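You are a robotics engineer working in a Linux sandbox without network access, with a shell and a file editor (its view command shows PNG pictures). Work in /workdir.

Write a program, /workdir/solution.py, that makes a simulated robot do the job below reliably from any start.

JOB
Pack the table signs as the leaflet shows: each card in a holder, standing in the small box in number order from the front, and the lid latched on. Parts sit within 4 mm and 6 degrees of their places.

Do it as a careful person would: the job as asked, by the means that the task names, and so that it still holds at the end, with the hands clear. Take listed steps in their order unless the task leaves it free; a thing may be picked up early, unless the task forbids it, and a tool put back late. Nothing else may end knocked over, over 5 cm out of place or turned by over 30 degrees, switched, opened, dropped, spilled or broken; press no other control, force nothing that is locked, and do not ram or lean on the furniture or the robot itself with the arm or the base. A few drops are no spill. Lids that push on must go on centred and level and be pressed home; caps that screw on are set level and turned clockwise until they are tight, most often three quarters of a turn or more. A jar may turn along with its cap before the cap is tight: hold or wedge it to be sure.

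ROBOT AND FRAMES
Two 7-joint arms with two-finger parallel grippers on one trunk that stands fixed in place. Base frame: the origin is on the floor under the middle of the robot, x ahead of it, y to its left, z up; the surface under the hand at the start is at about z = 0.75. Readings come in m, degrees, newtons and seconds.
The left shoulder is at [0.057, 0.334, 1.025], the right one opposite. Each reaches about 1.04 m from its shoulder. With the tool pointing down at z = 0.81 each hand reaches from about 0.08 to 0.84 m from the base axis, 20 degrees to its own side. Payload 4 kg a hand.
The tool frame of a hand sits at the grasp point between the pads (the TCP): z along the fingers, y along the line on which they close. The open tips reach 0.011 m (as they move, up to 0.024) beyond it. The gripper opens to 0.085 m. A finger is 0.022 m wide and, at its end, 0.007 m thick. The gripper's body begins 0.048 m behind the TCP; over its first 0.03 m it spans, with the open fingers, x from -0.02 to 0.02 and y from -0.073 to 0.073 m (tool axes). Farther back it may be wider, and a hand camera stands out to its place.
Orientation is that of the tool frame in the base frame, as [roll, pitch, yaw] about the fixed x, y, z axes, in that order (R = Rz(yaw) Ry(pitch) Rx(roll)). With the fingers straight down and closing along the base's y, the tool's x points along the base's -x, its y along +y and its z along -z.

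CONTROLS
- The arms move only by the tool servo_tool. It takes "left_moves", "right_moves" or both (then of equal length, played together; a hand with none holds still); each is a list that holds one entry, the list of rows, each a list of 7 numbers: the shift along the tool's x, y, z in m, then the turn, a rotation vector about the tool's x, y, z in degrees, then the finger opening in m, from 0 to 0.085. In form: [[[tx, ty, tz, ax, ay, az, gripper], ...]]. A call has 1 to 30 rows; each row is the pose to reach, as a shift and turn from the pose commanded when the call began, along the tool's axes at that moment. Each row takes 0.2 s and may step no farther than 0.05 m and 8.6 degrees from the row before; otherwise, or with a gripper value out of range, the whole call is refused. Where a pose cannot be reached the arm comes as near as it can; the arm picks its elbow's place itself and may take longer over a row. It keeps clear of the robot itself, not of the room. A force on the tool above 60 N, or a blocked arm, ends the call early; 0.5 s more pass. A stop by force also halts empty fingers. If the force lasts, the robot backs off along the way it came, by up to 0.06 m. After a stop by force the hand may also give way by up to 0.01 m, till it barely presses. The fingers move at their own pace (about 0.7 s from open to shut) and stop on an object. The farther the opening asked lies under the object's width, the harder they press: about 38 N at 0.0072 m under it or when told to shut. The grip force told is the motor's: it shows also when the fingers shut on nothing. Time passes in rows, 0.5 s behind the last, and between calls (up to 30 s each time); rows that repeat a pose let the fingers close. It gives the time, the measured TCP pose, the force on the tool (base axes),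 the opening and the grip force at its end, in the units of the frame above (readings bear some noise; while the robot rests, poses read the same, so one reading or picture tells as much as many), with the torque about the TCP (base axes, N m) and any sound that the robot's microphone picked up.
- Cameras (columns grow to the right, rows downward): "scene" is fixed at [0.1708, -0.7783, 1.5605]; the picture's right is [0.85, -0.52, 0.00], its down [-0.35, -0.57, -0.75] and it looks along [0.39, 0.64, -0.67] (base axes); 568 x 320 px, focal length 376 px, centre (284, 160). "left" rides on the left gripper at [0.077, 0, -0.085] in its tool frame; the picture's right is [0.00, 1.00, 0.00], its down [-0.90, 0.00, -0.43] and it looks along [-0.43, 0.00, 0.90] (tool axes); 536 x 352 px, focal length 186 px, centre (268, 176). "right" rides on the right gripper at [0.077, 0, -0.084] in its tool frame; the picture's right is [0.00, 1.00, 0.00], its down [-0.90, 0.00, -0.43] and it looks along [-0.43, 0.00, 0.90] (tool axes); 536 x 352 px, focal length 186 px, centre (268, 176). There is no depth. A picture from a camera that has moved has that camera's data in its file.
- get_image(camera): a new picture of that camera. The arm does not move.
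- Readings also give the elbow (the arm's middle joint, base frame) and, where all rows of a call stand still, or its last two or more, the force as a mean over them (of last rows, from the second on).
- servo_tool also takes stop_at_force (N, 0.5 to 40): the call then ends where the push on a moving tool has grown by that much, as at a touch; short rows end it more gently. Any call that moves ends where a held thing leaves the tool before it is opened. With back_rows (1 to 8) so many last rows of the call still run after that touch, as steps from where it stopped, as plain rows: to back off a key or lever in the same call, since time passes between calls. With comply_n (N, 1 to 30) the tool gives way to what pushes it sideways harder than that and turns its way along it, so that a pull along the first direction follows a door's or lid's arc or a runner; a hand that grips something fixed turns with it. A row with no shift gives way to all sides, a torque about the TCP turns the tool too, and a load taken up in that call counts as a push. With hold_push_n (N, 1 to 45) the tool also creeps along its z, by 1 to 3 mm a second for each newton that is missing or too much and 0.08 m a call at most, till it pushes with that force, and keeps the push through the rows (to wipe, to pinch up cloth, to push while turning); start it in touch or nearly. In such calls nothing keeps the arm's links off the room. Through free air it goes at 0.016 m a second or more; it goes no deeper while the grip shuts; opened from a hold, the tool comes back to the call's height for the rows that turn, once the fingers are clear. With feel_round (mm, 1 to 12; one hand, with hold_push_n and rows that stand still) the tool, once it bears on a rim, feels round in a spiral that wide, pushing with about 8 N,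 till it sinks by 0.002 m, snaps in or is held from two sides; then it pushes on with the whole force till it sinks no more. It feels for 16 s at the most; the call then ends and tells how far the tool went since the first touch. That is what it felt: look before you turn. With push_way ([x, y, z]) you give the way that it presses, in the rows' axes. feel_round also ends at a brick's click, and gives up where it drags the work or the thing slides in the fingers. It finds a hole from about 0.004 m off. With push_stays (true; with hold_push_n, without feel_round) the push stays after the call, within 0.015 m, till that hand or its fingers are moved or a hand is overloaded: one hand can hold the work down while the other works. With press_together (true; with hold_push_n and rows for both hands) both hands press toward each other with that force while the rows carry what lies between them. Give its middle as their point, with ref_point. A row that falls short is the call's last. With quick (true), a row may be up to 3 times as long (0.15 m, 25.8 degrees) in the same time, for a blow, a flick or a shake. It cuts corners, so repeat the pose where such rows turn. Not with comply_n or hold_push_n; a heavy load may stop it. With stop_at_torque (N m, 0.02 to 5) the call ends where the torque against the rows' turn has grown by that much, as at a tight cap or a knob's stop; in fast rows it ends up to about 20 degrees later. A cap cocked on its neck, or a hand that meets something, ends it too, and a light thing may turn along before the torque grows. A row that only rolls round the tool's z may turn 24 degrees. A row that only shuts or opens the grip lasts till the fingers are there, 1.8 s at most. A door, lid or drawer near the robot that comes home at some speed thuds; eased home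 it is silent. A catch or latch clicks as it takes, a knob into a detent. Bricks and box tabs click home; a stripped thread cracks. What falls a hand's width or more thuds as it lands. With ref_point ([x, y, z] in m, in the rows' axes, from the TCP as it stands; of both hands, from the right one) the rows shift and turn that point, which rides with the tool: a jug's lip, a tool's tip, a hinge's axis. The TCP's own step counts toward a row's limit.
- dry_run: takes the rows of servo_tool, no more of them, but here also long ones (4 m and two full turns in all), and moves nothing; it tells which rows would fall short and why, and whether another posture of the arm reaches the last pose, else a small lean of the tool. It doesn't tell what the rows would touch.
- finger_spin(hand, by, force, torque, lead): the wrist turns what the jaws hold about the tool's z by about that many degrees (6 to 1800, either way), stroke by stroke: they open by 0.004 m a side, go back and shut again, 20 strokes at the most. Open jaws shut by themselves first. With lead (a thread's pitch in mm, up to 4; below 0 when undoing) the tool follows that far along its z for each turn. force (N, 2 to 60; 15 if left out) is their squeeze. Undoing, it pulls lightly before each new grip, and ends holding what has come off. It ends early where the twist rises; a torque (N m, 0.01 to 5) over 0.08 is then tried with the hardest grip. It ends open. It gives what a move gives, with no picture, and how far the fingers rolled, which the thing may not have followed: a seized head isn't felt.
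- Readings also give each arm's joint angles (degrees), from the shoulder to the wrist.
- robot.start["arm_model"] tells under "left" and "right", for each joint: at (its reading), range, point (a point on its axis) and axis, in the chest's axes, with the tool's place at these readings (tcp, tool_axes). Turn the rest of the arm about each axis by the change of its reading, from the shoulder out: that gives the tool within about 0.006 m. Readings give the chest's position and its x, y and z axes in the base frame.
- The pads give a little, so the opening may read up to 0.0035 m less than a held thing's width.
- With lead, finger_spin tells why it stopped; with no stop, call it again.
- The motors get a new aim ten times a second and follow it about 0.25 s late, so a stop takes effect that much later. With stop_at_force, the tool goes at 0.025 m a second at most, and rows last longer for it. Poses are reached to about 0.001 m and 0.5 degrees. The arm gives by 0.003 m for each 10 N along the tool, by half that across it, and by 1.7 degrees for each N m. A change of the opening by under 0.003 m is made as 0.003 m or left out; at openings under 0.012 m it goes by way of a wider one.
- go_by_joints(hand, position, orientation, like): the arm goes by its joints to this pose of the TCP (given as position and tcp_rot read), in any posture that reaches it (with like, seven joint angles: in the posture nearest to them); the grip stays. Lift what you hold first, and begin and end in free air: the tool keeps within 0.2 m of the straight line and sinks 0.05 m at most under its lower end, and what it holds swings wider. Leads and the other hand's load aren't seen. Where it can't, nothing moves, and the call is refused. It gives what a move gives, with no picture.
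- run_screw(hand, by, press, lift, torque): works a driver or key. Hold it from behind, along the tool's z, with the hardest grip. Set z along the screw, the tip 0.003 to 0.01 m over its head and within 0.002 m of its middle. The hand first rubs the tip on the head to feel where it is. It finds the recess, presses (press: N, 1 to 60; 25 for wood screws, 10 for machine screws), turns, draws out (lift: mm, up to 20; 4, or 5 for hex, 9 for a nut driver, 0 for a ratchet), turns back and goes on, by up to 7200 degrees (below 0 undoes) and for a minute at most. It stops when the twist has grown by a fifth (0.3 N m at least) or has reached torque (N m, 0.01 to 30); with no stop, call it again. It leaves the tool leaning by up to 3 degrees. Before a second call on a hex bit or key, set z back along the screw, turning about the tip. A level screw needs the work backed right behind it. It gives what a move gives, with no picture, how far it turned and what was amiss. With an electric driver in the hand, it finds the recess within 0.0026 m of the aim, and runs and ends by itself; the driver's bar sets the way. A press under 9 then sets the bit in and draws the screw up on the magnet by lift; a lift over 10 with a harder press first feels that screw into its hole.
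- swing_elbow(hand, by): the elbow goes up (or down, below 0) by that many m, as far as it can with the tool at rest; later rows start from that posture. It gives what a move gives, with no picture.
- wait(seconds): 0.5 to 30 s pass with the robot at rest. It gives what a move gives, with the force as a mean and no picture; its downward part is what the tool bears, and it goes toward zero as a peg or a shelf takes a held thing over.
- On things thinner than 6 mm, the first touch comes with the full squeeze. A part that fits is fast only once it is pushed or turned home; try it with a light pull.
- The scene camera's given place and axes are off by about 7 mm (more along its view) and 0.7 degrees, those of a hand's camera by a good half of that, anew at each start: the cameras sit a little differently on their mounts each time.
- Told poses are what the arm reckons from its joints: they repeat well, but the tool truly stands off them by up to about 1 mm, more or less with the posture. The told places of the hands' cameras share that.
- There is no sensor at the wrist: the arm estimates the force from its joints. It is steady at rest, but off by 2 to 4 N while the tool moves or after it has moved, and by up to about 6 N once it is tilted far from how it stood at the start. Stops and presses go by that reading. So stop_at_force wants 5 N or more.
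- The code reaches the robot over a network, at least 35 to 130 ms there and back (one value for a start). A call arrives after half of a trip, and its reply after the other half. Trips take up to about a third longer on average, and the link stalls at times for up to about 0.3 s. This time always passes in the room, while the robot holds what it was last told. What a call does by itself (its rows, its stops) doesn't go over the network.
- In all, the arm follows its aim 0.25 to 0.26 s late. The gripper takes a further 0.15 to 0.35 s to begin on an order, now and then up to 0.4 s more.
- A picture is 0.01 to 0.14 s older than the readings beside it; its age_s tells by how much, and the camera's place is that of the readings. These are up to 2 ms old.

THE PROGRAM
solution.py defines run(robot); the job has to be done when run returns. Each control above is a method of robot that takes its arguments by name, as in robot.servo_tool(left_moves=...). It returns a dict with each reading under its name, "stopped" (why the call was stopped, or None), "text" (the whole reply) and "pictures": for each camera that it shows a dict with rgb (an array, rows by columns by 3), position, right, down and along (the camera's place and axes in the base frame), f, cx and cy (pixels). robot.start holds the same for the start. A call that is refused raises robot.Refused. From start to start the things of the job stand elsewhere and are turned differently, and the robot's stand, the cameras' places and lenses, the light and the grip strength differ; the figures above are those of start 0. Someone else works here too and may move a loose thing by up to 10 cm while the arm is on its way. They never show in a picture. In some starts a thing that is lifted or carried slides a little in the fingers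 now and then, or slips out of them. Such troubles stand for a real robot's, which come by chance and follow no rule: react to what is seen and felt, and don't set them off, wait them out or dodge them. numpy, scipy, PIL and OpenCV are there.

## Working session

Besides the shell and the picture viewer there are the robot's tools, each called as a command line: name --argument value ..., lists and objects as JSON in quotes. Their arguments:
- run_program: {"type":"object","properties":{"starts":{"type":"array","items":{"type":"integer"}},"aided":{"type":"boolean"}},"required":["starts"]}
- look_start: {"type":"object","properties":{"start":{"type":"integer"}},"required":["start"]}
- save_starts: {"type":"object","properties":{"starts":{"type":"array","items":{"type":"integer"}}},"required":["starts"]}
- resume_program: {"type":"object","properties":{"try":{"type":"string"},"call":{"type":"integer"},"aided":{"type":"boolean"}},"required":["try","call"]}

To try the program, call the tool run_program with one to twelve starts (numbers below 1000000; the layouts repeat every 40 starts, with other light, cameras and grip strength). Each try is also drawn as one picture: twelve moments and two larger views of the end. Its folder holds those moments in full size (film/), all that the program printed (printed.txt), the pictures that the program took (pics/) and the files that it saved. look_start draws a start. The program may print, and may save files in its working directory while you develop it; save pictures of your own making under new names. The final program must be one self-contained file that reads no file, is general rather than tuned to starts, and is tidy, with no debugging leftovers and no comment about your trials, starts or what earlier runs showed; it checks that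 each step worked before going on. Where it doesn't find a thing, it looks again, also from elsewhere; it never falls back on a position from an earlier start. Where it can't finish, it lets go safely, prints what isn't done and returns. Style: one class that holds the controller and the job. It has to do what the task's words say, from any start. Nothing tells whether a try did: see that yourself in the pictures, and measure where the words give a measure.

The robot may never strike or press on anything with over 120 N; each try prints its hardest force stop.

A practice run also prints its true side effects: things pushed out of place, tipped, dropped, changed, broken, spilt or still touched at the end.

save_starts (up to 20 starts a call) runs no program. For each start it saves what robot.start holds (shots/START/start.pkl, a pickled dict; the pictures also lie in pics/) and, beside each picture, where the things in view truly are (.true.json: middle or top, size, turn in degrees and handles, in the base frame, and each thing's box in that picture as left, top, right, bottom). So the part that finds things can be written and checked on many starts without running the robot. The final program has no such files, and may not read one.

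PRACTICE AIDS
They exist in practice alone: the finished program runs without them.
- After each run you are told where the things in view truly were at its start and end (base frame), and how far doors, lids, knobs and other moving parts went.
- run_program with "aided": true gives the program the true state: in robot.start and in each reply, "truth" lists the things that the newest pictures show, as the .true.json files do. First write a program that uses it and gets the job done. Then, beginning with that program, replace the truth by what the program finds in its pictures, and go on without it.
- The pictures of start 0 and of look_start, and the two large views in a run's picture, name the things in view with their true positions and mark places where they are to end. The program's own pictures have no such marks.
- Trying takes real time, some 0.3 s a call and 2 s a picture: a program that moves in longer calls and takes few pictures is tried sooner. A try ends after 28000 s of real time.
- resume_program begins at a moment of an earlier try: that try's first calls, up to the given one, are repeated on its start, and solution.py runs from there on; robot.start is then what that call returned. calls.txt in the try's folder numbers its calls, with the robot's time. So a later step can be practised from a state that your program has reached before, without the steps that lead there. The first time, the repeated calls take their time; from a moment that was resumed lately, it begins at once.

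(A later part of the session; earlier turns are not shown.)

```bash
cd /workdir; ls; ls dev runs; wc -l dev/a1.py; cat dev/a1.py
```

```text
dev
lay.py
lay2.py
mont.py
pics
rot.py
runs
shots
sn.py
solution.py
start0
up.py
v
dev:
a1.py
ba.py
base.py
base2.py
e1.py
e10.py
e11.py
e12.py
e13.py
e14.py
e2.py
e3.py
e4.py
e5.py
e6.py
e7.py
e8.py
e9.py
fing.pkl
fing.py
layouts.py
reach1.py
t1.py
t2.py
util.py
x1.py

runs:
003_start5
004_start0
005_start0
006_start12
007_start0
008_start0
009_start0
010_start0
011_start0
012_start0
013_start0
014_start0
015_start0
016_start0
017_start0
018_start0
019_start0
020_start0
021_start0
022_start0
023_start12
024_start22
025_start22
423 dev/a1.py
import pickle
import cv2
import numpy as np
from scipy.spatial.transform import Rotation
inv = np.linalg.inv
np.set_printoptions(precision=1, suppress=True, linewidth=170)
TABLE = 750.0
SIDE = {"left": 1, "right": -1}
OTHER = {"left": "right", "right": "left"}
BAYS = (-61.5, -20.5, 20.5, 61.5)
COLOURS = ("red", "yellow", "green", "blue")
TIP = 24.0
REACH = (290.0, 722.0)

def shift(x=0.0, y=0.0, z=0.0):
    m = np.eye(4); m[:3, 3] = x, y, z
    return m
def turn(axis, degrees):
    m = np.eye(4); m[:3, :3] = Rotation.from_euler(axis, degrees, degrees=True).as_matrix()
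    return m
def frame(x, y, z, yaw): return shift(x, y, z) @ turn("z", yaw)
def tool(heading=0.0, lean=0.0, roll=0.0): return turn("ZXY", (heading, roll, -lean)) @ turn("x", 180)
def attitude(pose):
    heading, roll, pitch = Rotation.from_matrix(pose[:3, :3] * (1, -1, -1)).as_euler("ZXY", degrees=True)
    return np.array([heading, -pitch, roll])
def yaw_of(pose): return np.degrees(np.arctan2(pose[1, 0], pose[0, 0]))
def facing(pose, heading):
    return pose if np.cos(np.radians(yaw_of(pose) - heading)) >= 0 else pose @ turn("z", 180)
def pinch(height, lean, offset=0.0):
    return shift(offset, 0, height) @ tool(0, lean) @ shift(z=-TIP)

class Packer:
    def __init__(self, robot):
        self.robot = robot
        self.state = {}
        self.truth = {}
        self.count = 0
        self.held = {}
        self.note(robot.start)
        self.opening = {h: 85.0 for h in SIDE}
        self.aim = {h: self.pose(h) for h in SIDE}
        self.clicks = 0

    def note(self, reply):
        self.state.update(reply)
        for t in reply.get("truth", []):
            name = t["name"]
            if "holder" in name:
                old = [k for k in self.truth if "holder" in k]
                near = min(old, key=lambda k: np.linalg.norm(np.subtract(self.truth[k]["centre"], t["centre"])), default=None)
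                name = near if near and (len(old) == 4 or np.linalg.norm(np.subtract(self.truth[near]["centre"], t["centre"])) < 0.02) else f"holder{len(old)}"
                continue
            old = self.truth.get(name)
            if old and "latch" not in name and not any(k in name for k, _ in self.held.values()) and np.linalg.norm(np.subtract(old["centre"], t["centre"])) > 0.0025:
                print("  MOVED", name, old["centre"], t["centre"], t.get("yaw"), t.get("tilt"))
            self.truth[name] = t
        if "truth" in reply: self.holder_truth = [t for t in reply["truth"] if "holder" in t["name"]]
        for l in reply.get("text", "").split("\n"):
            if l.startswith("heard"): print("  ", l)
        return reply

    def pose(self, hand):
        return shift(*np.multiply(self.state[hand + "_position"], 1000)) @ turn("xyz", self.state[hand + "_tcp_rot"])
    def gap(self, hand): return self.state[hand + "_finger_gap"] * 1000

    def stretch(self, hand, pose):
        return (pose @ (0, 0, -309.5, 1))[:3] - (60, 330 * SIDE[hand], 1025)
    def reaches(self, hand, *poses):
        return all(REACH[0] <= np.linalg.norm(self.stretch(hand, p)) <= REACH[1] for p in poses)
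    def within_reach(self, hand, pose):
        x, y, z = self.stretch(hand, pose)
        flat = np.hypot(x, y)
        scale = np.sqrt(np.clip(flat**2 + z**2, REACH[0]**2, REACH[1]**2) - z**2) / flat - 1
        return shift(x * scale, y * scale) @ pose

    def path(self, hand, poses, step):
        rows, last = [], self.aim[hand]
        for pose in poses:
            a, b = (np.r_[p[:3, 3], attitude(p)] for p in (last, pose))
            count = int(max(np.linalg.norm((b - a)[:3]) / step, np.linalg.norm((b - a)[3:]) / 6)) + 1
            rows += [shift(*q[:3]) @ tool(*q[3:]) for q in np.linspace(a, b, count + 1)[1:]]
            last = pose
        return rows

    def play(self, paths, loaded=False, **options):
        for first in range(0, len(next(iter(paths.values()))), 30):
            moves = {}
            for hand, poses in paths.items():
                steps = inv(self.aim[hand]) @ np.array(poses[first:first + 30])
                turns = Rotation.from_matrix(steps[:, :3, :3]).as_rotvec(degrees=True)
                rows = np.c_[steps[:, :3, 3] / 1000, turns, np.full(len(steps), self.opening[hand] / 1000)]
                moves[hand + "_moves"] = [rows.tolist()]
                self.aim[hand] = poses[first:first + 30][-1]
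            reply = self.note(self.robot.servo_tool(**moves, **options))
            self.clicks += reply["text"].count("click")
            for hand in paths:
                miss = inv(self.aim[hand]) @ self.pose(hand)
                far = np.linalg.norm(miss[:3, 3]) > 3
                if far and not reply["stopped"] and not loaded:
                    print("  MISS", hand, miss[:3, 3], self.aim[hand][:3, 3], attitude(self.aim[hand]), np.round(self.state[hand + "_joint angles"]), [l for l in reply["text"].split("\n") if not l.startswith(("time_s", "left_", "right_", "chest", "truth", "left joints", "right joints"))])
                share = 1.0 if reply["stopped"] else 0.0 if loaded else 1.0 if far else 0.3
                rotation = Rotation.from_matrix(miss[:3, :3]).as_rotvec()
                miss[:3, :3], miss[:3, 3] = Rotation.from_rotvec(rotation * share).as_matrix(), miss[:3, 3] * share
                self.aim[hand] = self.aim[hand] @ miss
            self.watch()
            if reply["stopped"]:
                if "as much as was asked" not in reply["stopped"]: print("  STOP", reply["stopped"])
                return False
        return True

    def move(self, hand, *poses, opening=None, step=40, **options):
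        if opening is not None: self.opening[hand] = opening
        return self.play({hand: self.path(hand, poses, step)}, **options)
    def fingers(self, hand, opening):
        self.opening[hand] = opening
        self.play({hand: [self.aim[hand]]})
    def travel(self, hand, pose, opening=None):
        here = self.aim[hand]
        up = lambda p: self.within_reach(hand, shift(z=max(0, 925 - p[2, 3])) @ p)
        return self.move(hand, up(here), up(pose), self.within_reach(hand, pose), opening=opening)
    def home(self, hand):
        goal = shift(420, 420 * SIDE[hand], 1120) @ tool()
        self.note(self.robot.go_by_joints(hand=hand, position=(goal[:3, 3] / 1000).tolist(), orientation=[180, 0, 0], like=[-14, 5, 0, 85, 0, 90, 14]))
        self.aim[hand] = self.pose(hand)
    def park(self, hand):
        self.travel(hand, shift(420, 430 * SIDE[hand], 1050) @ tool(-30 * SIDE[hand], 10), opening=85)

    # ---- aided stand-ins
    def watch(self):
        for hand, (name, held) in self.held.items():
            want = self.pose(hand) @ held @ shift(z={"holder": 31, "lid": 19}.get(name, 35))
            ts = self.holder_truth if name == "holder" else [t for k, t in self.truth.items() if name in k]
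            t = min(ts, key=lambda t: np.linalg.norm(np.multiply(t["centre"], 1000) - want[:3, 3]))
            d = want[:3, :3].T @ (np.multiply(t["centre"], 1000) - want[:3, 3])
            tilt = np.degrees(np.arccos(min(1, want[2, 2])))
            if np.linalg.norm(d) > 2.5 or abs(t["tilt"] - tilt) > 1.5:
                print(f"  SLIP {name} {hand} d {d} tilt {t['tilt']} want {tilt:.1f} gap {self.gap(hand):.1f} t {self.state['time_s']} at {t['centre']}")
    def look(self, hand, tag):
        reply = self.note(self.robot.get_image(camera=hand))
        self.count += 1
        pic = dict(reply["pictures"][hand]); rgb = pic.pop("rgb")
        cv2.imwrite(f"v_{self.count:03d}_{tag}.png", rgb[..., ::-1])
        pickle.dump(dict(pic=pic, hand=hand, tag=tag, truth=reply.get("truth"), poses={h: self.pose(h) for h in SIDE}, gaps={h: self.gap(h) for h in SIDE}, held=dict(self.held)), open(f"v_{self.count:03d}_{tag}.pkl", "wb"))
    def true(self, name):
        t = next(t for k, t in self.truth.items() if name in k)
        return self.as_frame(t)
    def as_frame(self, t): return frame(t["centre"][0] * 1000, t["centre"][1] * 1000, t["foot_top_z"][0] * 1000, t["yaw"])
    def true_holder(self, guess):
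        return facing(min(map(self.as_frame, self.holder_truth), key=lambda f: np.linalg.norm((f - guess)[:3, 3])), yaw_of(guess))
    def true_box(self): return self.true("small clear") @ turn("z", 90)
    def fix_held(self, hand):
        name, held = self.held[hand]
        want = self.pose(hand) @ held @ shift(z={"holder": 31, "lid": 19}.get(name, 35))
        ts = self.holder_truth if name == "holder" else [t for k, t in self.truth.items() if name in k]
        t = min(ts, key=lambda t: np.linalg.norm(np.multiply(t["centre"], 1000) - want[:3, 3]))
        d = want[:3, :3].T @ (np.multiply(t["centre"], 1000) - want[:3, 3])
        if np.linalg.norm(d) > 30: raise RuntimeError("dropped " + name)
        self.held[hand] = name, held @ shift(d[0], 0, d[2])
        return self.held[hand][1]

    def survey(self):
        for hand in SIDE:
            self.travel(hand, shift(440, 200 * SIDE[hand], 1080) @ tool(0, 35), opening=85)
        for hand in SIDE: self.look(hand, "survey")
        self.box = self.true_box()
        self.holders = [self.as_frame(t) for t in self.holder_truth]

    def clearance(self, pose, opening, obstacles):
        w = opening / 2
        balls = np.array([(0, 8 + w, 13, 12), (0, 20 + w, -27, 16), (0, 36 + 0.7 * w, -45, 18), (0, 50 + 0.4 * w, -62, 18), (-42, 0, -95, 23),
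                          (85, 0, -100, 24), (58, 30, -152, 26), (0, 0, -120, 42), (0, 0, -180, 42), (0, 0, -240, 45), (0, 0, -310, 55)])
        balls = np.r_[balls, balls * (1, -1, 1, 1)]
        least = np.inf
        for where, size in obstacles:
            m = inv(where) @ pose
            p = np.abs(balls[:, :3] @ m[:3, :3].T + m[:3, 3])
            least = min(least, (np.linalg.norm(np.maximum(p - size, 0), axis=1) - balls[:, 3]).min())
        return least

    def holder_way(self, hand, holder, grip, roll):
        edge = shift(y=-18 * np.sign(roll))
        tipped = holder @ edge @ turn("x", roll) @ inv(edge)
        top = shift(z=62)
        around = holder @ top @ turn("x", roll) @ shift(y=-roll / 5) @ inv(top) @ grip
        return around, tipped @ grip, tipped

    def bay_pose(self, bay):
        tilt = -10 * np.sign(bay) if abs(bay) > 41 else 0
        return self.box @ shift(bay, 0, 4 + 18 * np.sin(np.radians(abs(tilt)))) @ turn("y", tilt) @ turn("z", 90)

    def plan_holder(self, holder, bay):
        obstacles = [(self.box, (104, 98, 95)), (self.box, (45, 132, 80))] + [(h, (74, 5, 62)) for h in self.holders if h is not holder]
        plans = []
        for hand in SIDE:
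            outward = holder[:2, 3] - (60, 330 * SIDE[hand])
            thing = facing(holder, np.clip(np.degrees(np.arctan2(outward[1], outward[0])) - 25 * SIDE[hand], -60, 60))
            away = np.sign(thing[:2, 1] @ outward)
            for roll in range(0, 37, 6):
                for lean in (0, 9, 18, 25):
                    for offset in (0, -25, 25):
                        grip = pinch(44, lean, offset)
                        around, closed, _ = self.holder_way(hand, thing, grip, roll * away)
                        if not self.reaches(hand, around, shift(z=15) @ closed): continue
                        room = min(self.clearance(p, 36, obstacles) for p in (around, closed))
                        if room < 3: continue
                        direct = hand == "right" and self.reaches(hand, self.bay_pose(bay) @ grip, shift(z=100) @ self.bay_pose(bay) @ grip)
                        cost = roll + 0.1 * lean + 0.25 * abs(offset) + max(0, 12 - room) + (0 if direct else 20)
                        plans.append((cost, hand, thing, grip, roll * away, direct, (lean, offset, room)))
        return min(plans, key=lambda p: p[0])[1:]

    def holder_step(self, bay):
        while True:
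            holder = min(self.holders, key=lambda h: h[0, 3])
            hand, thing, grip, roll, direct, info = self.plan_holder(holder, bay)
            print("holder", holder[:2, 3], round(yaw_of(holder)), hand, "roll", roll, "direct", direct, info)
            if self.busy != hand: self.park(self.busy); self.busy = hand
            self.travel(hand, self.holder_way(hand, thing, grip, roll)[0] @ shift(z=-70), opening=85)
            self.look(hand, "holder")
            seen = self.true_holder(thing)
            self.holders = [h for h in self.holders if h is not holder]
            if np.linalg.norm((seen - thing)[:3, 3]) > 8:
                print("  HOLDER MOVED", thing[:3, 3], seen[:3, 3]); self.holders.append(seen); continue
            around, closed, tipped = self.holder_way(hand, seen, grip, roll)
            self.fingers(hand, 30 + abs(roll) / 4)
            if not self.move(hand, around @ shift(z=-35), around, step=12, stop_at_force=10): print("  TOUCH on the way down")
            if roll: self.move(hand, closed, step=6)
            self.look(hand, "around")
            self.fingers(hand, 0)
            self.held[hand] = "holder", inv(self.pose(hand)) @ tipped
            print("  gap", self.gap(hand), self.state[hand + "_force"])
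            self.move(hand, shift(z=15) @ closed, self.within_reach(hand, shift(z=118) @ closed), step=25)
            self.look(hand, "held")
            held = self.fix_held(hand)
            if direct:
                goal = self.bay_pose(bay)
            else:
                goal = facing(self.free_spot, yaw_of(seen))
            self.move(hand, self.within_reach(hand, shift(z=112) @ goal @ inv(held)), step=30)
            self.look(hand, "over")
            held = self.fix_held(hand)
            if direct: self.box = self.true_box(); goal = self.bay_pose(bay)
            down = goal @ inv(held)
            self.move(hand, shift(z=100) @ down, shift(z=15) @ down, step=20)
            self.look(hand, "low")
            self.move(hand, shift(z=-10) @ down, step=4, stop_at_force=6)
            print("  set down", (self.pose(hand) - down)[:3, 3])
            del self.held[hand]
            self.fingers(hand, 16)
            self.move(hand, self.aim[hand] @ shift(z=-25), self.within_reach(hand, shift(z=90) @ self.aim[hand]), step=15)
            if direct:
                self.look_box("placed")
                r = inv(self.true_box() @ shift(bay, 0, 4) @ turn("z", 90)) @ self.true_holder(goal)
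                print("  RESULT holder", r[:3, 3], round(yaw_of(r)))
                self.free_spot = frame(*seen[:3, 3], yaw_of(self.box) + 90)
                return
            self.fingers(hand, 85); self.look(hand, "staged")
            self.holders.append(self.true_holder(goal))

    def look_box(self, tag, hand="right"):
        self.travel(hand, self.box @ shift(0, 25 * SIDE[hand], 155) @ tool(-90 * SIDE[hand], 22), opening=85)
        self.look(hand, tag)
        self.box = self.true_box()

    def present(self, hand):
        other = OTHER[hand]
        spot = frame(np.clip(self.box[0, 3], 540, 620), self.box[1, 3] + 215, 865, -15 * SIDE[hand])
        pose = self.within_reach(hand, spot @ inv(self.held[hand][1]))
        self.move(hand, pose, step=30)
        card = pose @ self.held[hand][1]
        self.travel(other, card @ shift(0, -135 * SIDE[hand], 50) @ tool(90 * SIDE[hand], 58), opening=85)
        self.look(other, "card"); self.look(hand, "own")
        self.fix_held(hand)
        self.park(other)

    def card_step(self, colour, bay):
        hand = "left"
        while True:
            card = facing(self.true(colour + " table"), 0) @ turn("x", 3 if colour == "blue" else -3)
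            slot = facing(self.true_holder(self.box @ shift(bay, 0, 4)), yaw_of(self.box) - 90) @ shift(z=62)
            options = [(lean, -30 * lean / 40) for lean in (10, 20, 30, 40)]
            options = [o for o in options if self.reaches(hand, card @ pinch(52, *o), card @ pinch(52, *o) @ shift(z=-40))]
            direct = [o for o in options if self.reaches(hand, shift(z=-35) @ slot @ pinch(52, *o), shift(z=50) @ slot @ pinch(52, *o))]
            lean, offset = direct[0] if direct else options[-1]
            grip = pinch(52, lean, offset)
            print("card", colour, lean, offset, "direct", bool(direct))
            self.travel(hand, card @ grip @ shift(z=-70), opening=85)
            self.look(hand, "rack")
            seen = facing(self.true(colour + " table"), 0) @ turn("x", 3 if colour == "blue" else -3)
            if np.linalg.norm((seen - card)[:3, 3]) < 8: break
        self.fingers(hand, 14)
        self.move(hand, seen @ grip @ shift(z=-42))
        self.look(hand, "near")
        if not self.move(hand, seen @ grip, step=10, stop_at_force=8): print("  TOUCH on the way down")
        self.fingers(hand, 0)
        self.held[hand] = colour + " table", inv(self.pose(hand)) @ seen
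        print("  gap", self.gap(hand))
        self.move(hand, seen @ shift(z=25) @ grip, self.within_reach(hand, seen @ shift(z=110) @ grip), step=20)
        self.look(hand, "own")
        self.present(hand)
        if not direct:
            spot = frame(520, self.box[1, 3] + 215, 865, -90)
            self.move(hand, spot @ inv(self.held[hand][1]), step=30)
            take = spot @ turn("z", 180) @ pinch(52, 78 - lean, -30)
            self.travel("right", take @ shift(z=-60), opening=20)
            self.look("right", "take")
            self.move("right", take, step=10, stop_at_force=8)
            self.fingers("right", 0)
            print("  handover gap", self.gap("right"), self.state["right_force"], self.state["left_force"])
            self.held["right"] = colour + " table", inv(self.pose("right")) @ self.pose("left") @ self.held.pop("left")[1] @ turn("z", 180)
            self.fingers("left", 20)
            self.move("left", self.aim["left"] @ shift(z=-70), step=15)
            self.park("left")
            hand = "right"
            self.present(hand)
            slot = slot @ turn("z", 180)
        self.move(hand, self.within_reach(hand, shift(z=50) @ slot @ inv(self.held[hand][1])), step=30)
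        self.look(hand, "cardover")
        held = self.fix_held(hand)
        slot = self.true_holder(slot @ shift(z=-62)) @ shift(z=62)
        self.move(hand, shift(z=40) @ slot @ inv(held), shift(z=6) @ slot @ inv(held), step=15)
        self.look(hand, "cardlow")
        if not self.move(hand, shift(z=-35) @ slot @ inv(held), step=4, stop_at_force=6): print("  BLOCKED", (self.pose(hand) @ held - slot)[:3, 3])
        del self.held[hand]
        self.fingers(hand, 14)
        self.move(hand, self.aim[hand] @ shift(z=-50), step=15)
        self.look_box("carded", hand)
        r = inv(slot) @ facing(self.true(colour + " table"), yaw_of(slot))
        print("  RESULT card", r[:3, 3], round(yaw_of(r)))
        if hand == "right": self.park(hand)

    def beside(self, hand, y, z, lean=50):
        return self.box @ shift(0, y * SIDE[hand], z) @ tool(-90 * SIDE[hand], lean) @ shift(-11, 0, -TIP)
    def under_flap(self, angle, radius, back=7, lean=50):
        a, l = np.radians(angle + 8.3), np.radians(lean)
        return 107.5 + radius * np.sin(a) - back * np.sin(l), 74 + radius * np.cos(a) - back * np.cos(l)
    def raise_latch(self, hand):
        self.travel(hand, self.beside(hand, 185, 115), opening=0)
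        self.look(hand, "latch")
        self.box = self.true_box()
        start = self.beside(hand, *self.under_flap(158, 28))
        self.move(hand, shift(z=-8) @ start @ shift(z=-45), shift(z=-8) @ start, step=12, stop_at_force=12)
        arc = [self.beside(hand, *self.under_flap(a, np.interp(a, (110, 145), (29.5, 28)))) for a in range(158, 70, -4)]
        self.play({hand: [shift(z=-4) @ start] + arc}, loaded=True)
        self.move(hand, shift(z=-4) @ arc[-1] @ shift(z=-12), self.beside(hand, 185, 115), step=12)
        self.look(hand, "raised")
        print("  RESULT latch", hand, self.truth[hand + " latch of the small box"]["now"])
        self.box = self.true_box()

    def lid_step(self):
        hand = "right"
        while True:
            lid = facing(self.true("lid"), 30)
            seat = self.box @ shift(z=81) @ turn("z", 90)
            lean = next(l for l in (0, 8, 16, 24) if self.reaches(hand, shift(z=45) @ seat @ pinch(11, l)))
            grip = pinch(11 + lean / 6, lean)
            self.travel(hand, shift(z=110) @ lid @ grip, opening=85)
            self.look(hand, "lid")
            seen = facing(self.true("lid"), yaw_of(lid))
            if np.linalg.norm((seen - lid)[:3, 3]) < 8: break
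        self.fingers(hand, 40)
        if not self.move(hand, shift(z=45) @ seen @ grip, seen @ grip, step=15, stop_at_force=10): print("  TOUCH on the way down")
        self.fingers(hand, 0)
        self.held[hand] = "lid", inv(self.pose(hand)) @ seen
        print("lid lean", lean, "gap", self.gap(hand))
        aside = shift(-30, -25)
        self.move(hand, shift(z=12) @ seen @ grip, aside @ shift(z=25) @ seen @ grip, aside @ shift(z=135) @ seen @ grip, step=20)
        self.look(hand, "lidheld")
        self.move(hand, aside @ frame(*seen[:2, 3], TABLE + 135, yaw_of(seat)) @ grip, shift(z=45) @ seat @ grip, step=30)
        self.look(hand, "lidover")
        held = self.fix_held(hand)
        self.box = self.true_box()
        down = self.box @ shift(z=81) @ turn("z", 90) @ inv(held)
        self.move(hand, shift(z=20) @ down, step=15)
        self.move(hand, shift(z=-10) @ down, step=4, stop_at_force=6)
        print("  set down", (self.pose(hand) - down)[:3, 3])
        self.look(hand, "liddown")
        del self.held[hand]
        self.fingers(hand, 40)
        self.move(hand, self.within_reach(hand, shift(z=50) @ self.aim[hand]), step=15)
        self.fingers(hand, 85)
        self.look(hand, "lidded")
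        r = inv(self.true_box() @ shift(z=81) @ turn("z", 90)) @ facing(self.true("lid"), 90)
        print("  RESULT lid", r[:3, 3], round(yaw_of(r)), self.truth["lid with the black handle"]["tilt"])

    def shut_latches(self):
        for hand in SIDE:
            self.travel(hand, self.beside(hand, 185, 115), opening=0)
            self.look(hand, "latchlid")
        self.box = self.true_box()
        both = lambda points, **kw: self.play({h: [self.beside(h, *p) for p in points] for h in SIDE}, **kw)
        both([(170, 90), (155, 72), (140, 60), (130, 54), (130, 54)])
        both([self.under_flap(a, 29.5) for a in range(105, 40, -5)] + [(122, 88.5), (120, 90), (118, 91.5), (116, 92.5)], loaded=True)
        zero = {h: np.array(self.state[h + "_force"]) for h in SIDE}
        self.clicks = 0
        for y in np.arange(114, 80, -2.0):
            ok = both([(y + 1, 94), (y, 94)], loaded=True)
            force = [np.linalg.norm(self.state[h + "_force"] - zero[h]) for h in SIDE]
            print("  push", y, np.array(force), [self.truth[h + " latch of the small box"]["now"] for h in SIDE], self.clicks)
            if not ok or self.clicks >= 2 or max(force) > 46: break
        both([(v, 94) for v in np.linspace(y, 125, 10)] + [(140, 98), (160, 105), (185, 115)])
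        for hand in SIDE: self.look(hand, "shut")

    def run(self):
        for hand in SIDE:
            pic = self.robot.start["pictures"][hand]
            cv2.imwrite(f"v_000_{hand}.png", pic["rgb"][..., ::-1])
        for hand in SIDE: self.home(hand)
        self.survey()
        self.park("left"); self.busy = "right"
        self.look_box("box")
        for bay in (BAYS[3], BAYS[0], BAYS[1], BAYS[2]): self.holder_step(bay)
        self.park("right")
        self.look_box("full", "left")
        for colour, bay in zip(COLOURS, BAYS): self.card_step(colour, bay)
        for hand in SIDE: self.raise_latch(hand)
        self.park("left")
        self.look_box("prelid")
        self.lid_step()
        self.shut_latches()
        for hand in SIDE: self.park(hand)

def run(robot):
    Packer(robot).run()
```

```bash
cd /workdir; ls runs/024_start22 | head -200 | tr '\n' ' '; cat mont.py up.py; cat dev/fing.py
```

```text
calls.txt film film.png pics printed.txt solution.py v_000_left.png v_000_right.png v_001_survey.pkl v_001_survey.png v_002_survey.pkl v_002_survey.png v_003_box.pkl v_003_box.png v_004_holder.pkl v_004_holder.png v_005_around.pkl v_005_around.png v_006_held.pkl v_006_held.png v_007_over.pkl v_007_over.png v_008_low.pkl v_008_low.png v_009_placed.pkl v_009_placed.png v_010_holder.pkl v_010_holder.png v_011_around.pkl v_011_around.png v_012_held.pkl v_012_held.png v_013_over.pkl v_013_over.png v_014_low.pkl v_014_low.png v_015_placed.pkl v_015_placed.png v_016_holder.pkl v_016_holder.png v_017_around.pkl v_017_around.png v_018_held.pkl v_018_held.png v_019_over.pkl v_019_over.png v_020_low.pkl v_020_low.png v_021_placed.pkl v_021_placed.png v_022_holder.pkl v_022_holder.png v_023_around.pkl v_023_around.png v_024_held.pkl v_024_held.png v_025_over.pkl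 v_025_over.png v_026_low.pkl v_026_low.png v_027_placed.pkl v_027_placed.png v_028_full.pkl v_028_full.png v_029_rack.pkl v_029_rack.png v_030_near.pkl v_030_near.png v_031_own.pkl v_031_own.png v_032_card.pkl v_032_card.png v_033_own.pkl v_033_own.png v_034_cardover.pkl v_034_cardover.png v_035_cardlow.pkl v_035_cardlow.png v_036_carded.pkl v_036_carded.png v_037_rack.pkl v_037_rack.png v_038_near.pkl v_038_near.png v_039_own.pkl v_039_own.png v_040_card.pkl v_040_card.png v_041_own.pkl v_041_own.png v_042_cardover.pkl v_042_cardover.png v_043_cardlow.pkl v_043_cardlow.png v_044_carded.pkl v_044_carded.png v_045_rack.pkl v_045_rack.png v_046_near.pkl v_046_near.png v_047_own.pkl v_047_own.png v_048_card.pkl v_048_card.png v_049_own.pkl v_049_own.png v_050_take.pkl v_050_take.png v_051_card.pkl v_051_card.png v_052_own.pkl v_052_own.png v_053_cardover.pkl v_053_cardover.png v_054_cardlow.pkl v_054_cardlow.png v_055_carded.pkl v_055_carded.png v_056_rack.pkl v_056_rack.png v_057_near.pkl v_057_near.png v_058_own.pkl v_058_own.png v_059_card.pkl v_059_card.png v_060_own.pkl v_060_own.png v_061_take.pkl v_061_take.png v_062_card.pkl v_062_card.png v_063_own.pkl v_063_own.png v_064_cardover.pkl v_064_cardover.png v_065_cardlow.pkl v_065_cardlow.png v_066_carded.pkl v_066_carded.png v_067_latch.pkl v_067_latch.png v_068_raised.pkl v_068_raised.png v_069_latch.pkl v_069_latch.png v_070_raised.pkl v_070_raised.png v_071_prelid.pkl v_071_prelid.png v_072_lid.pkl v_072_lid.png v_073_lidheld.pkl v_073_lidheld.png v_074_lidover.pkl v_074_lidover.png v_075_liddown.pkl v_075_liddown.png v_076_lidded.pkl v_076_lidded.png v_077_latchlid.pkl v_077_latchlid.png v_078_latchlid.pkl v_078_latchlid.png v_079_shut.pkl v_079_shut.png v_080_shut.pkl v_080_shut.png import cv2,numpy as np,sys
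# mont.py out cols scale files...
out,cols,s=sys.argv[1],int(sys.argv[2]),float(sys.argv[3])
ims=[]
for f in sys.argv[4:]:
    im=cv2.imread(f); im=cv2.resize(im,None,fx=s,fy=s,interpolation=cv2.INTER_CUBIC if s>1 else cv2.INTER_AREA)
    cv2.putText(im,'/'.join(f.split('/')[-3:])[-40:],(4,14),0,0.45,(0,255,255),1); ims.append(im)
h=max(i.shape[0] for i in ims); w=max(i.shape[1] for i in ims)
R=-(-len(ims)//cols)
M=np.zeros((R*h,cols*w,3),np.uint8)
for k,i in enumerate(ims): M[k//cols*h:k//cols*h+i.shape[0],k%cols*w:k%cols*w+i.shape[1]]=i
cv2.imwrite(out,M)
import sys,cv2
# usage: up.py in out scale [x0 y0 x1 y1]
a=sys.argv
im=cv2.imread(a[1])
if len(a)>4:
    x0,y0,x1,y1=map(int,a[4:8]); im=im[y0:y1,x0:x1]
s=float(a[3])
cv2.imwrite(a[2],cv2.resize(im,None,fx=s,fy=s,interpolation=cv2.INTER_CUBIC))
from util import *
from scipy.optimize import least_squares
from scipy.ndimage import map_coordinates, gaussian_filter1d
import scipy.sparse as sp
np.set_printoptions(precision=3,suppress=True,linewidth=170)
F=186.2;PP=np.array([267.5,175.5])
C0=Rot.from_euler('xyz',[-25.5,0,90],degrees=True).as_matrix();c0=np.array([0.0768,0,-0.0846])
def cam(x): return c0+x[:3]/1000, C0@Rot.from_rotvec(x[3:6],degrees=True).as_matrix()
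def proj(x,P):
    c,C=cam(x);q=(P-c)@C;return PP+F*q[...,:2]/q[...,2:]
xref=np.array([6.3,-0.07,-3.75-0.4,0.26,-0.14,0.08])
def back(px,ax,val):
    uv=np.array([(px[0]+.5)/3.5-.5,(px[1]+.5)/3.5-.5+190]);c,C=cam(xref);d=C@np.r_[(uv-PP)/F,1]
    return c+d*(val-c[ax])/d[ax]
# light side is to the left when walking a->b in the picture (y down)
segs=[((679,86),(704,86),0,0.0097),((712,98),(722,150),1,-0.04265),((718,183),(659,335),1,-0.04265),
((549,238),(615,136),0,0.007),((420,306),(470,294),0,0.007),((130,544),(310,322),0,0.012),((456,467),(416,556),0,-0.012),
((522,555),(500,450),0,0.0167),((632,360),(692,495),0,0.0167),((803,425),(868,425),2,-0.049),((885,429),(924,442),0,0.0097),((795,443),(797,429),0,0.0104)]
M0=np.array([[back(a,ax,v),back(b,ax,v)] for a,b,ax,v in segs])

NS=8
T=(np.arange(NS)+.5)/NS
def both(M): return np.concatenate([M,M[:,::-1]*[1,-1,1]])
def measure(g,x,M,reach):
    A=both(M);P=A[:,None,0]+T[None,:,None]*(A[:,None,1]-A[:,None,0])
    uv=proj(x,P);e=proj(x,A);d=e[:,1]-e[:,0];L=np.linalg.norm(d,axis=1);d/=L[:,None];n=np.c_[d[:,1],-d[:,0]]
    s=np.arange(-reach-2,reach+2.01,0.25)
    pr=0
    for k in (-1/3,0,1/3):
        Q=uv[:,:,None]+(d*L[:,None]*k/NS)[:,None,None]+s[:,None]*n[:,None,None]
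        pr=pr+map_coordinates(g,[Q[...,1],Q[...,0]],order=1,mode='nearest')/3
    gr=gaussian_filter1d(pr,2.5,axis=-1,order=1)*4
    ins=(Q[...,1].max(-1)<351)
    lo=pr[...,np.clip(np.arange(len(s))-8,0,None)]
    sc=gr/(np.maximum(lo,15)+10);sc[...,:8]=0;sc[...,-8:]=0
    k=sc.argmax(-1)
    i,j=np.indices(k.shape)
    for _ in range(4):
        k=np.clip(k,2,len(s)-3);k=k+(gr[i,j,k+1]>gr[i,j,k])-(gr[i,j,k-1]>gr[i,j,k]).astype(int)
    a,b,c=gr[i,j,k-1],gr[i,j,k],gr[i,j,k+1]
    off=s[k]+0.25*np.clip(0.5*(a-c)/np.minimum(a-2*b+c,-1e-6),-1,1)
    ok=ins&(b>8)
    return uv+off[...,None]*n[:,None],ok
def resid(x,M,obs):
    e=proj(x,both(M));d=e[:,1]-e[:,0];d/=np.linalg.norm(d,axis=1)[:,None];n=np.c_[d[:,1],-d[:,0]]
    return ((obs-e[:,None,0])*n[:,None]).sum(-1)-x[6]
def coarse(g,M):
    L=cv2.GaussianBlur(np.log(np.minimum(g,110)+15),(0,0),2.0);gy,gx=np.gradient(L)
    A=both(M);T3=np.array([.15,.5,.85]);P=A[:,None,0]+T3[None,:,None]*(A[:,None,1]-A[:,None,0])
    e=proj(np.zeros(7),A);d=e[:,1]-e[:,0];d/=np.linalg.norm(d,axis=1)[:,None];n=np.c_[d[:,1],-d[:,0]]
    a=np.arange(-13,13.1,1.0);Gd=np.stack(np.meshgrid(a,a,a),-1).reshape(-1,3)
    uv=proj(np.zeros(7),P[None]-Gd[:,None,None]/1000)
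    u=np.clip(np.rint(uv[...,0]).astype(int),0,535);v=np.clip(np.rint(uv[...,1]).astype(int),0,351)
    sc=((gx[v,u]*n[:,0,None]+gy[v,u]*n[:,1,None])*(uv[...,1]<351)).sum((1,2))
    return np.r_[Gd[sc.argmax()],0,0,0,0]
def fit(g,M,x=None,reaches=(22,10,4,2)):
    x=coarse(g,M) if x is None else x
    for r in reaches:
        obs,ok=measure(g,x,M,r)
        x=least_squares(lambda x:np.r_[resid(x,M,obs)[ok],x/[4,4,4,.5,.5,.5,.3]*0.02*r],x,loss='cauchy',f_scale=0.1*r).x
    return x,obs,ok
if __name__=='__main__':
    G=[cv2.cvtColor(load('../runs/005_start0',16)['pic']['rgb'],cv2.COLOR_RGB2GRAY).astype(float)]
    for k in range(40):
        d=pickle.load(open(f'../shots/{k}/start.pkl','rb'))
        G+=[cv2.cvtColor(d['pictures'][h]['rgb'],cv2.COLOR_RGB2GRAY).astype(float) for h in('left','right')]
    M=M0.copy();X=[None]*len(G);X[0]=np.r_[xref,0]
    for it in range(3):
        O=[fit(g,M,X[i],(5,3,2) if it==0 and i else (4,2)) for i,g in enumerate(G)]
        X=np.array([o[0] for o in O]);N=len(G)
        rms=np.array([np.median(np.abs(resid(o[0],M,o[1])[o[2]])) for o in O]);print('med',np.sort(rms)[[0,N//2,-5,-3,-2,-1]])
        def res(v):
            Mm=M0+v[7*N:].reshape(M0.shape)/1000;Xs=v[:7*N].reshape(N,7)
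            r=[(resid(Xs[i],Mm,O[i][1])*O[i][2]).ravel() for i in range(N)]
            dM=v[7*N:].reshape(M0.shape)
            ex=np.r_[(Xs[0,:6]-xref)*[3,3,3,20,3,3]*.3,(Mm[1:3,:,1].ravel()+0.04265)*1000*3,dM.ravel()*0.01]
            return np.r_[np.concatenate(r),(Xs/[4,4,4,.4,.4,.4,.2]*0.1).ravel(),ex]
        v=np.r_[X.ravel(),((M-M0)*1000).ravel()];n1=len(M0)*2*NS
        S=sp.lil_matrix((len(res(v)),len(v)),dtype=int)
        for i in range(N):
            S[i*n1:(i+1)*n1,7*i:7*i+7]=1;S[N*n1+7*i:N*n1+7*i+7,7*i:7*i+7]=1
        S[:N*n1,7*N:]=1;S[N*n1+7*N:,7*N:]=1;S[N*n1+7*N:,:7]=1
        from scipy.optimize._numdiff import approx_derivative,group_columns
        S=S.tocsr();gr=group_columns(S)
        for k in range(8):
            r=res(v);J=approx_derivative(res,v,method='2-point',sparsity=(S,gr))
            w=np.ones(len(r));w[:N*n1]=1/(1+(r[:N*n1]/0.2)**2)
            H=(J.T@sp.diags(w)@J).toarray();v=v-np.linalg.solve(H+1e-6*np.eye(len(v)),J.T@(w*r))
        X=v[:7*N].reshape(N,7);M=M0+v[7*N:].reshape(M0.shape)/1000
        print(X[:3],'\nmean L',X[1::2].mean(0),'R',X[2::2].mean(0),'sd',X.std(0))
    print(M.reshape(-1,6)*1000)
    R=np.array([np.where(O[i][2],resid(X[i],M,O[i][1]),np.nan) for i in range(N)])
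    print(np.nanmedian(np.abs(R),axis=(0,2)))
    print(np.abs(X).max(0))
    pickle.dump((M,X),open('fing.pkl','wb'))
```

```bash
cd /workdir/runs/024_start22; python3 ../../mont.py ../../v/m.png 3 1.0 v_001*.png v_002*.png v_003*.png v_004*.png v_005*.png v_006*.png v_007*.png v_008*.png v_009*.png v_028*.png v_029*.png v_030*.png; python3 ../../mont.py ../../v/m2.png 3 1.0 v_031*.png v_032*.png v_034*.png v_035*.png v_036*.png v_067*.png v_068*.png v_072*.png v_073*.png v_074*.png v_076*.png v_079*.png
```

```text
(no output)
```

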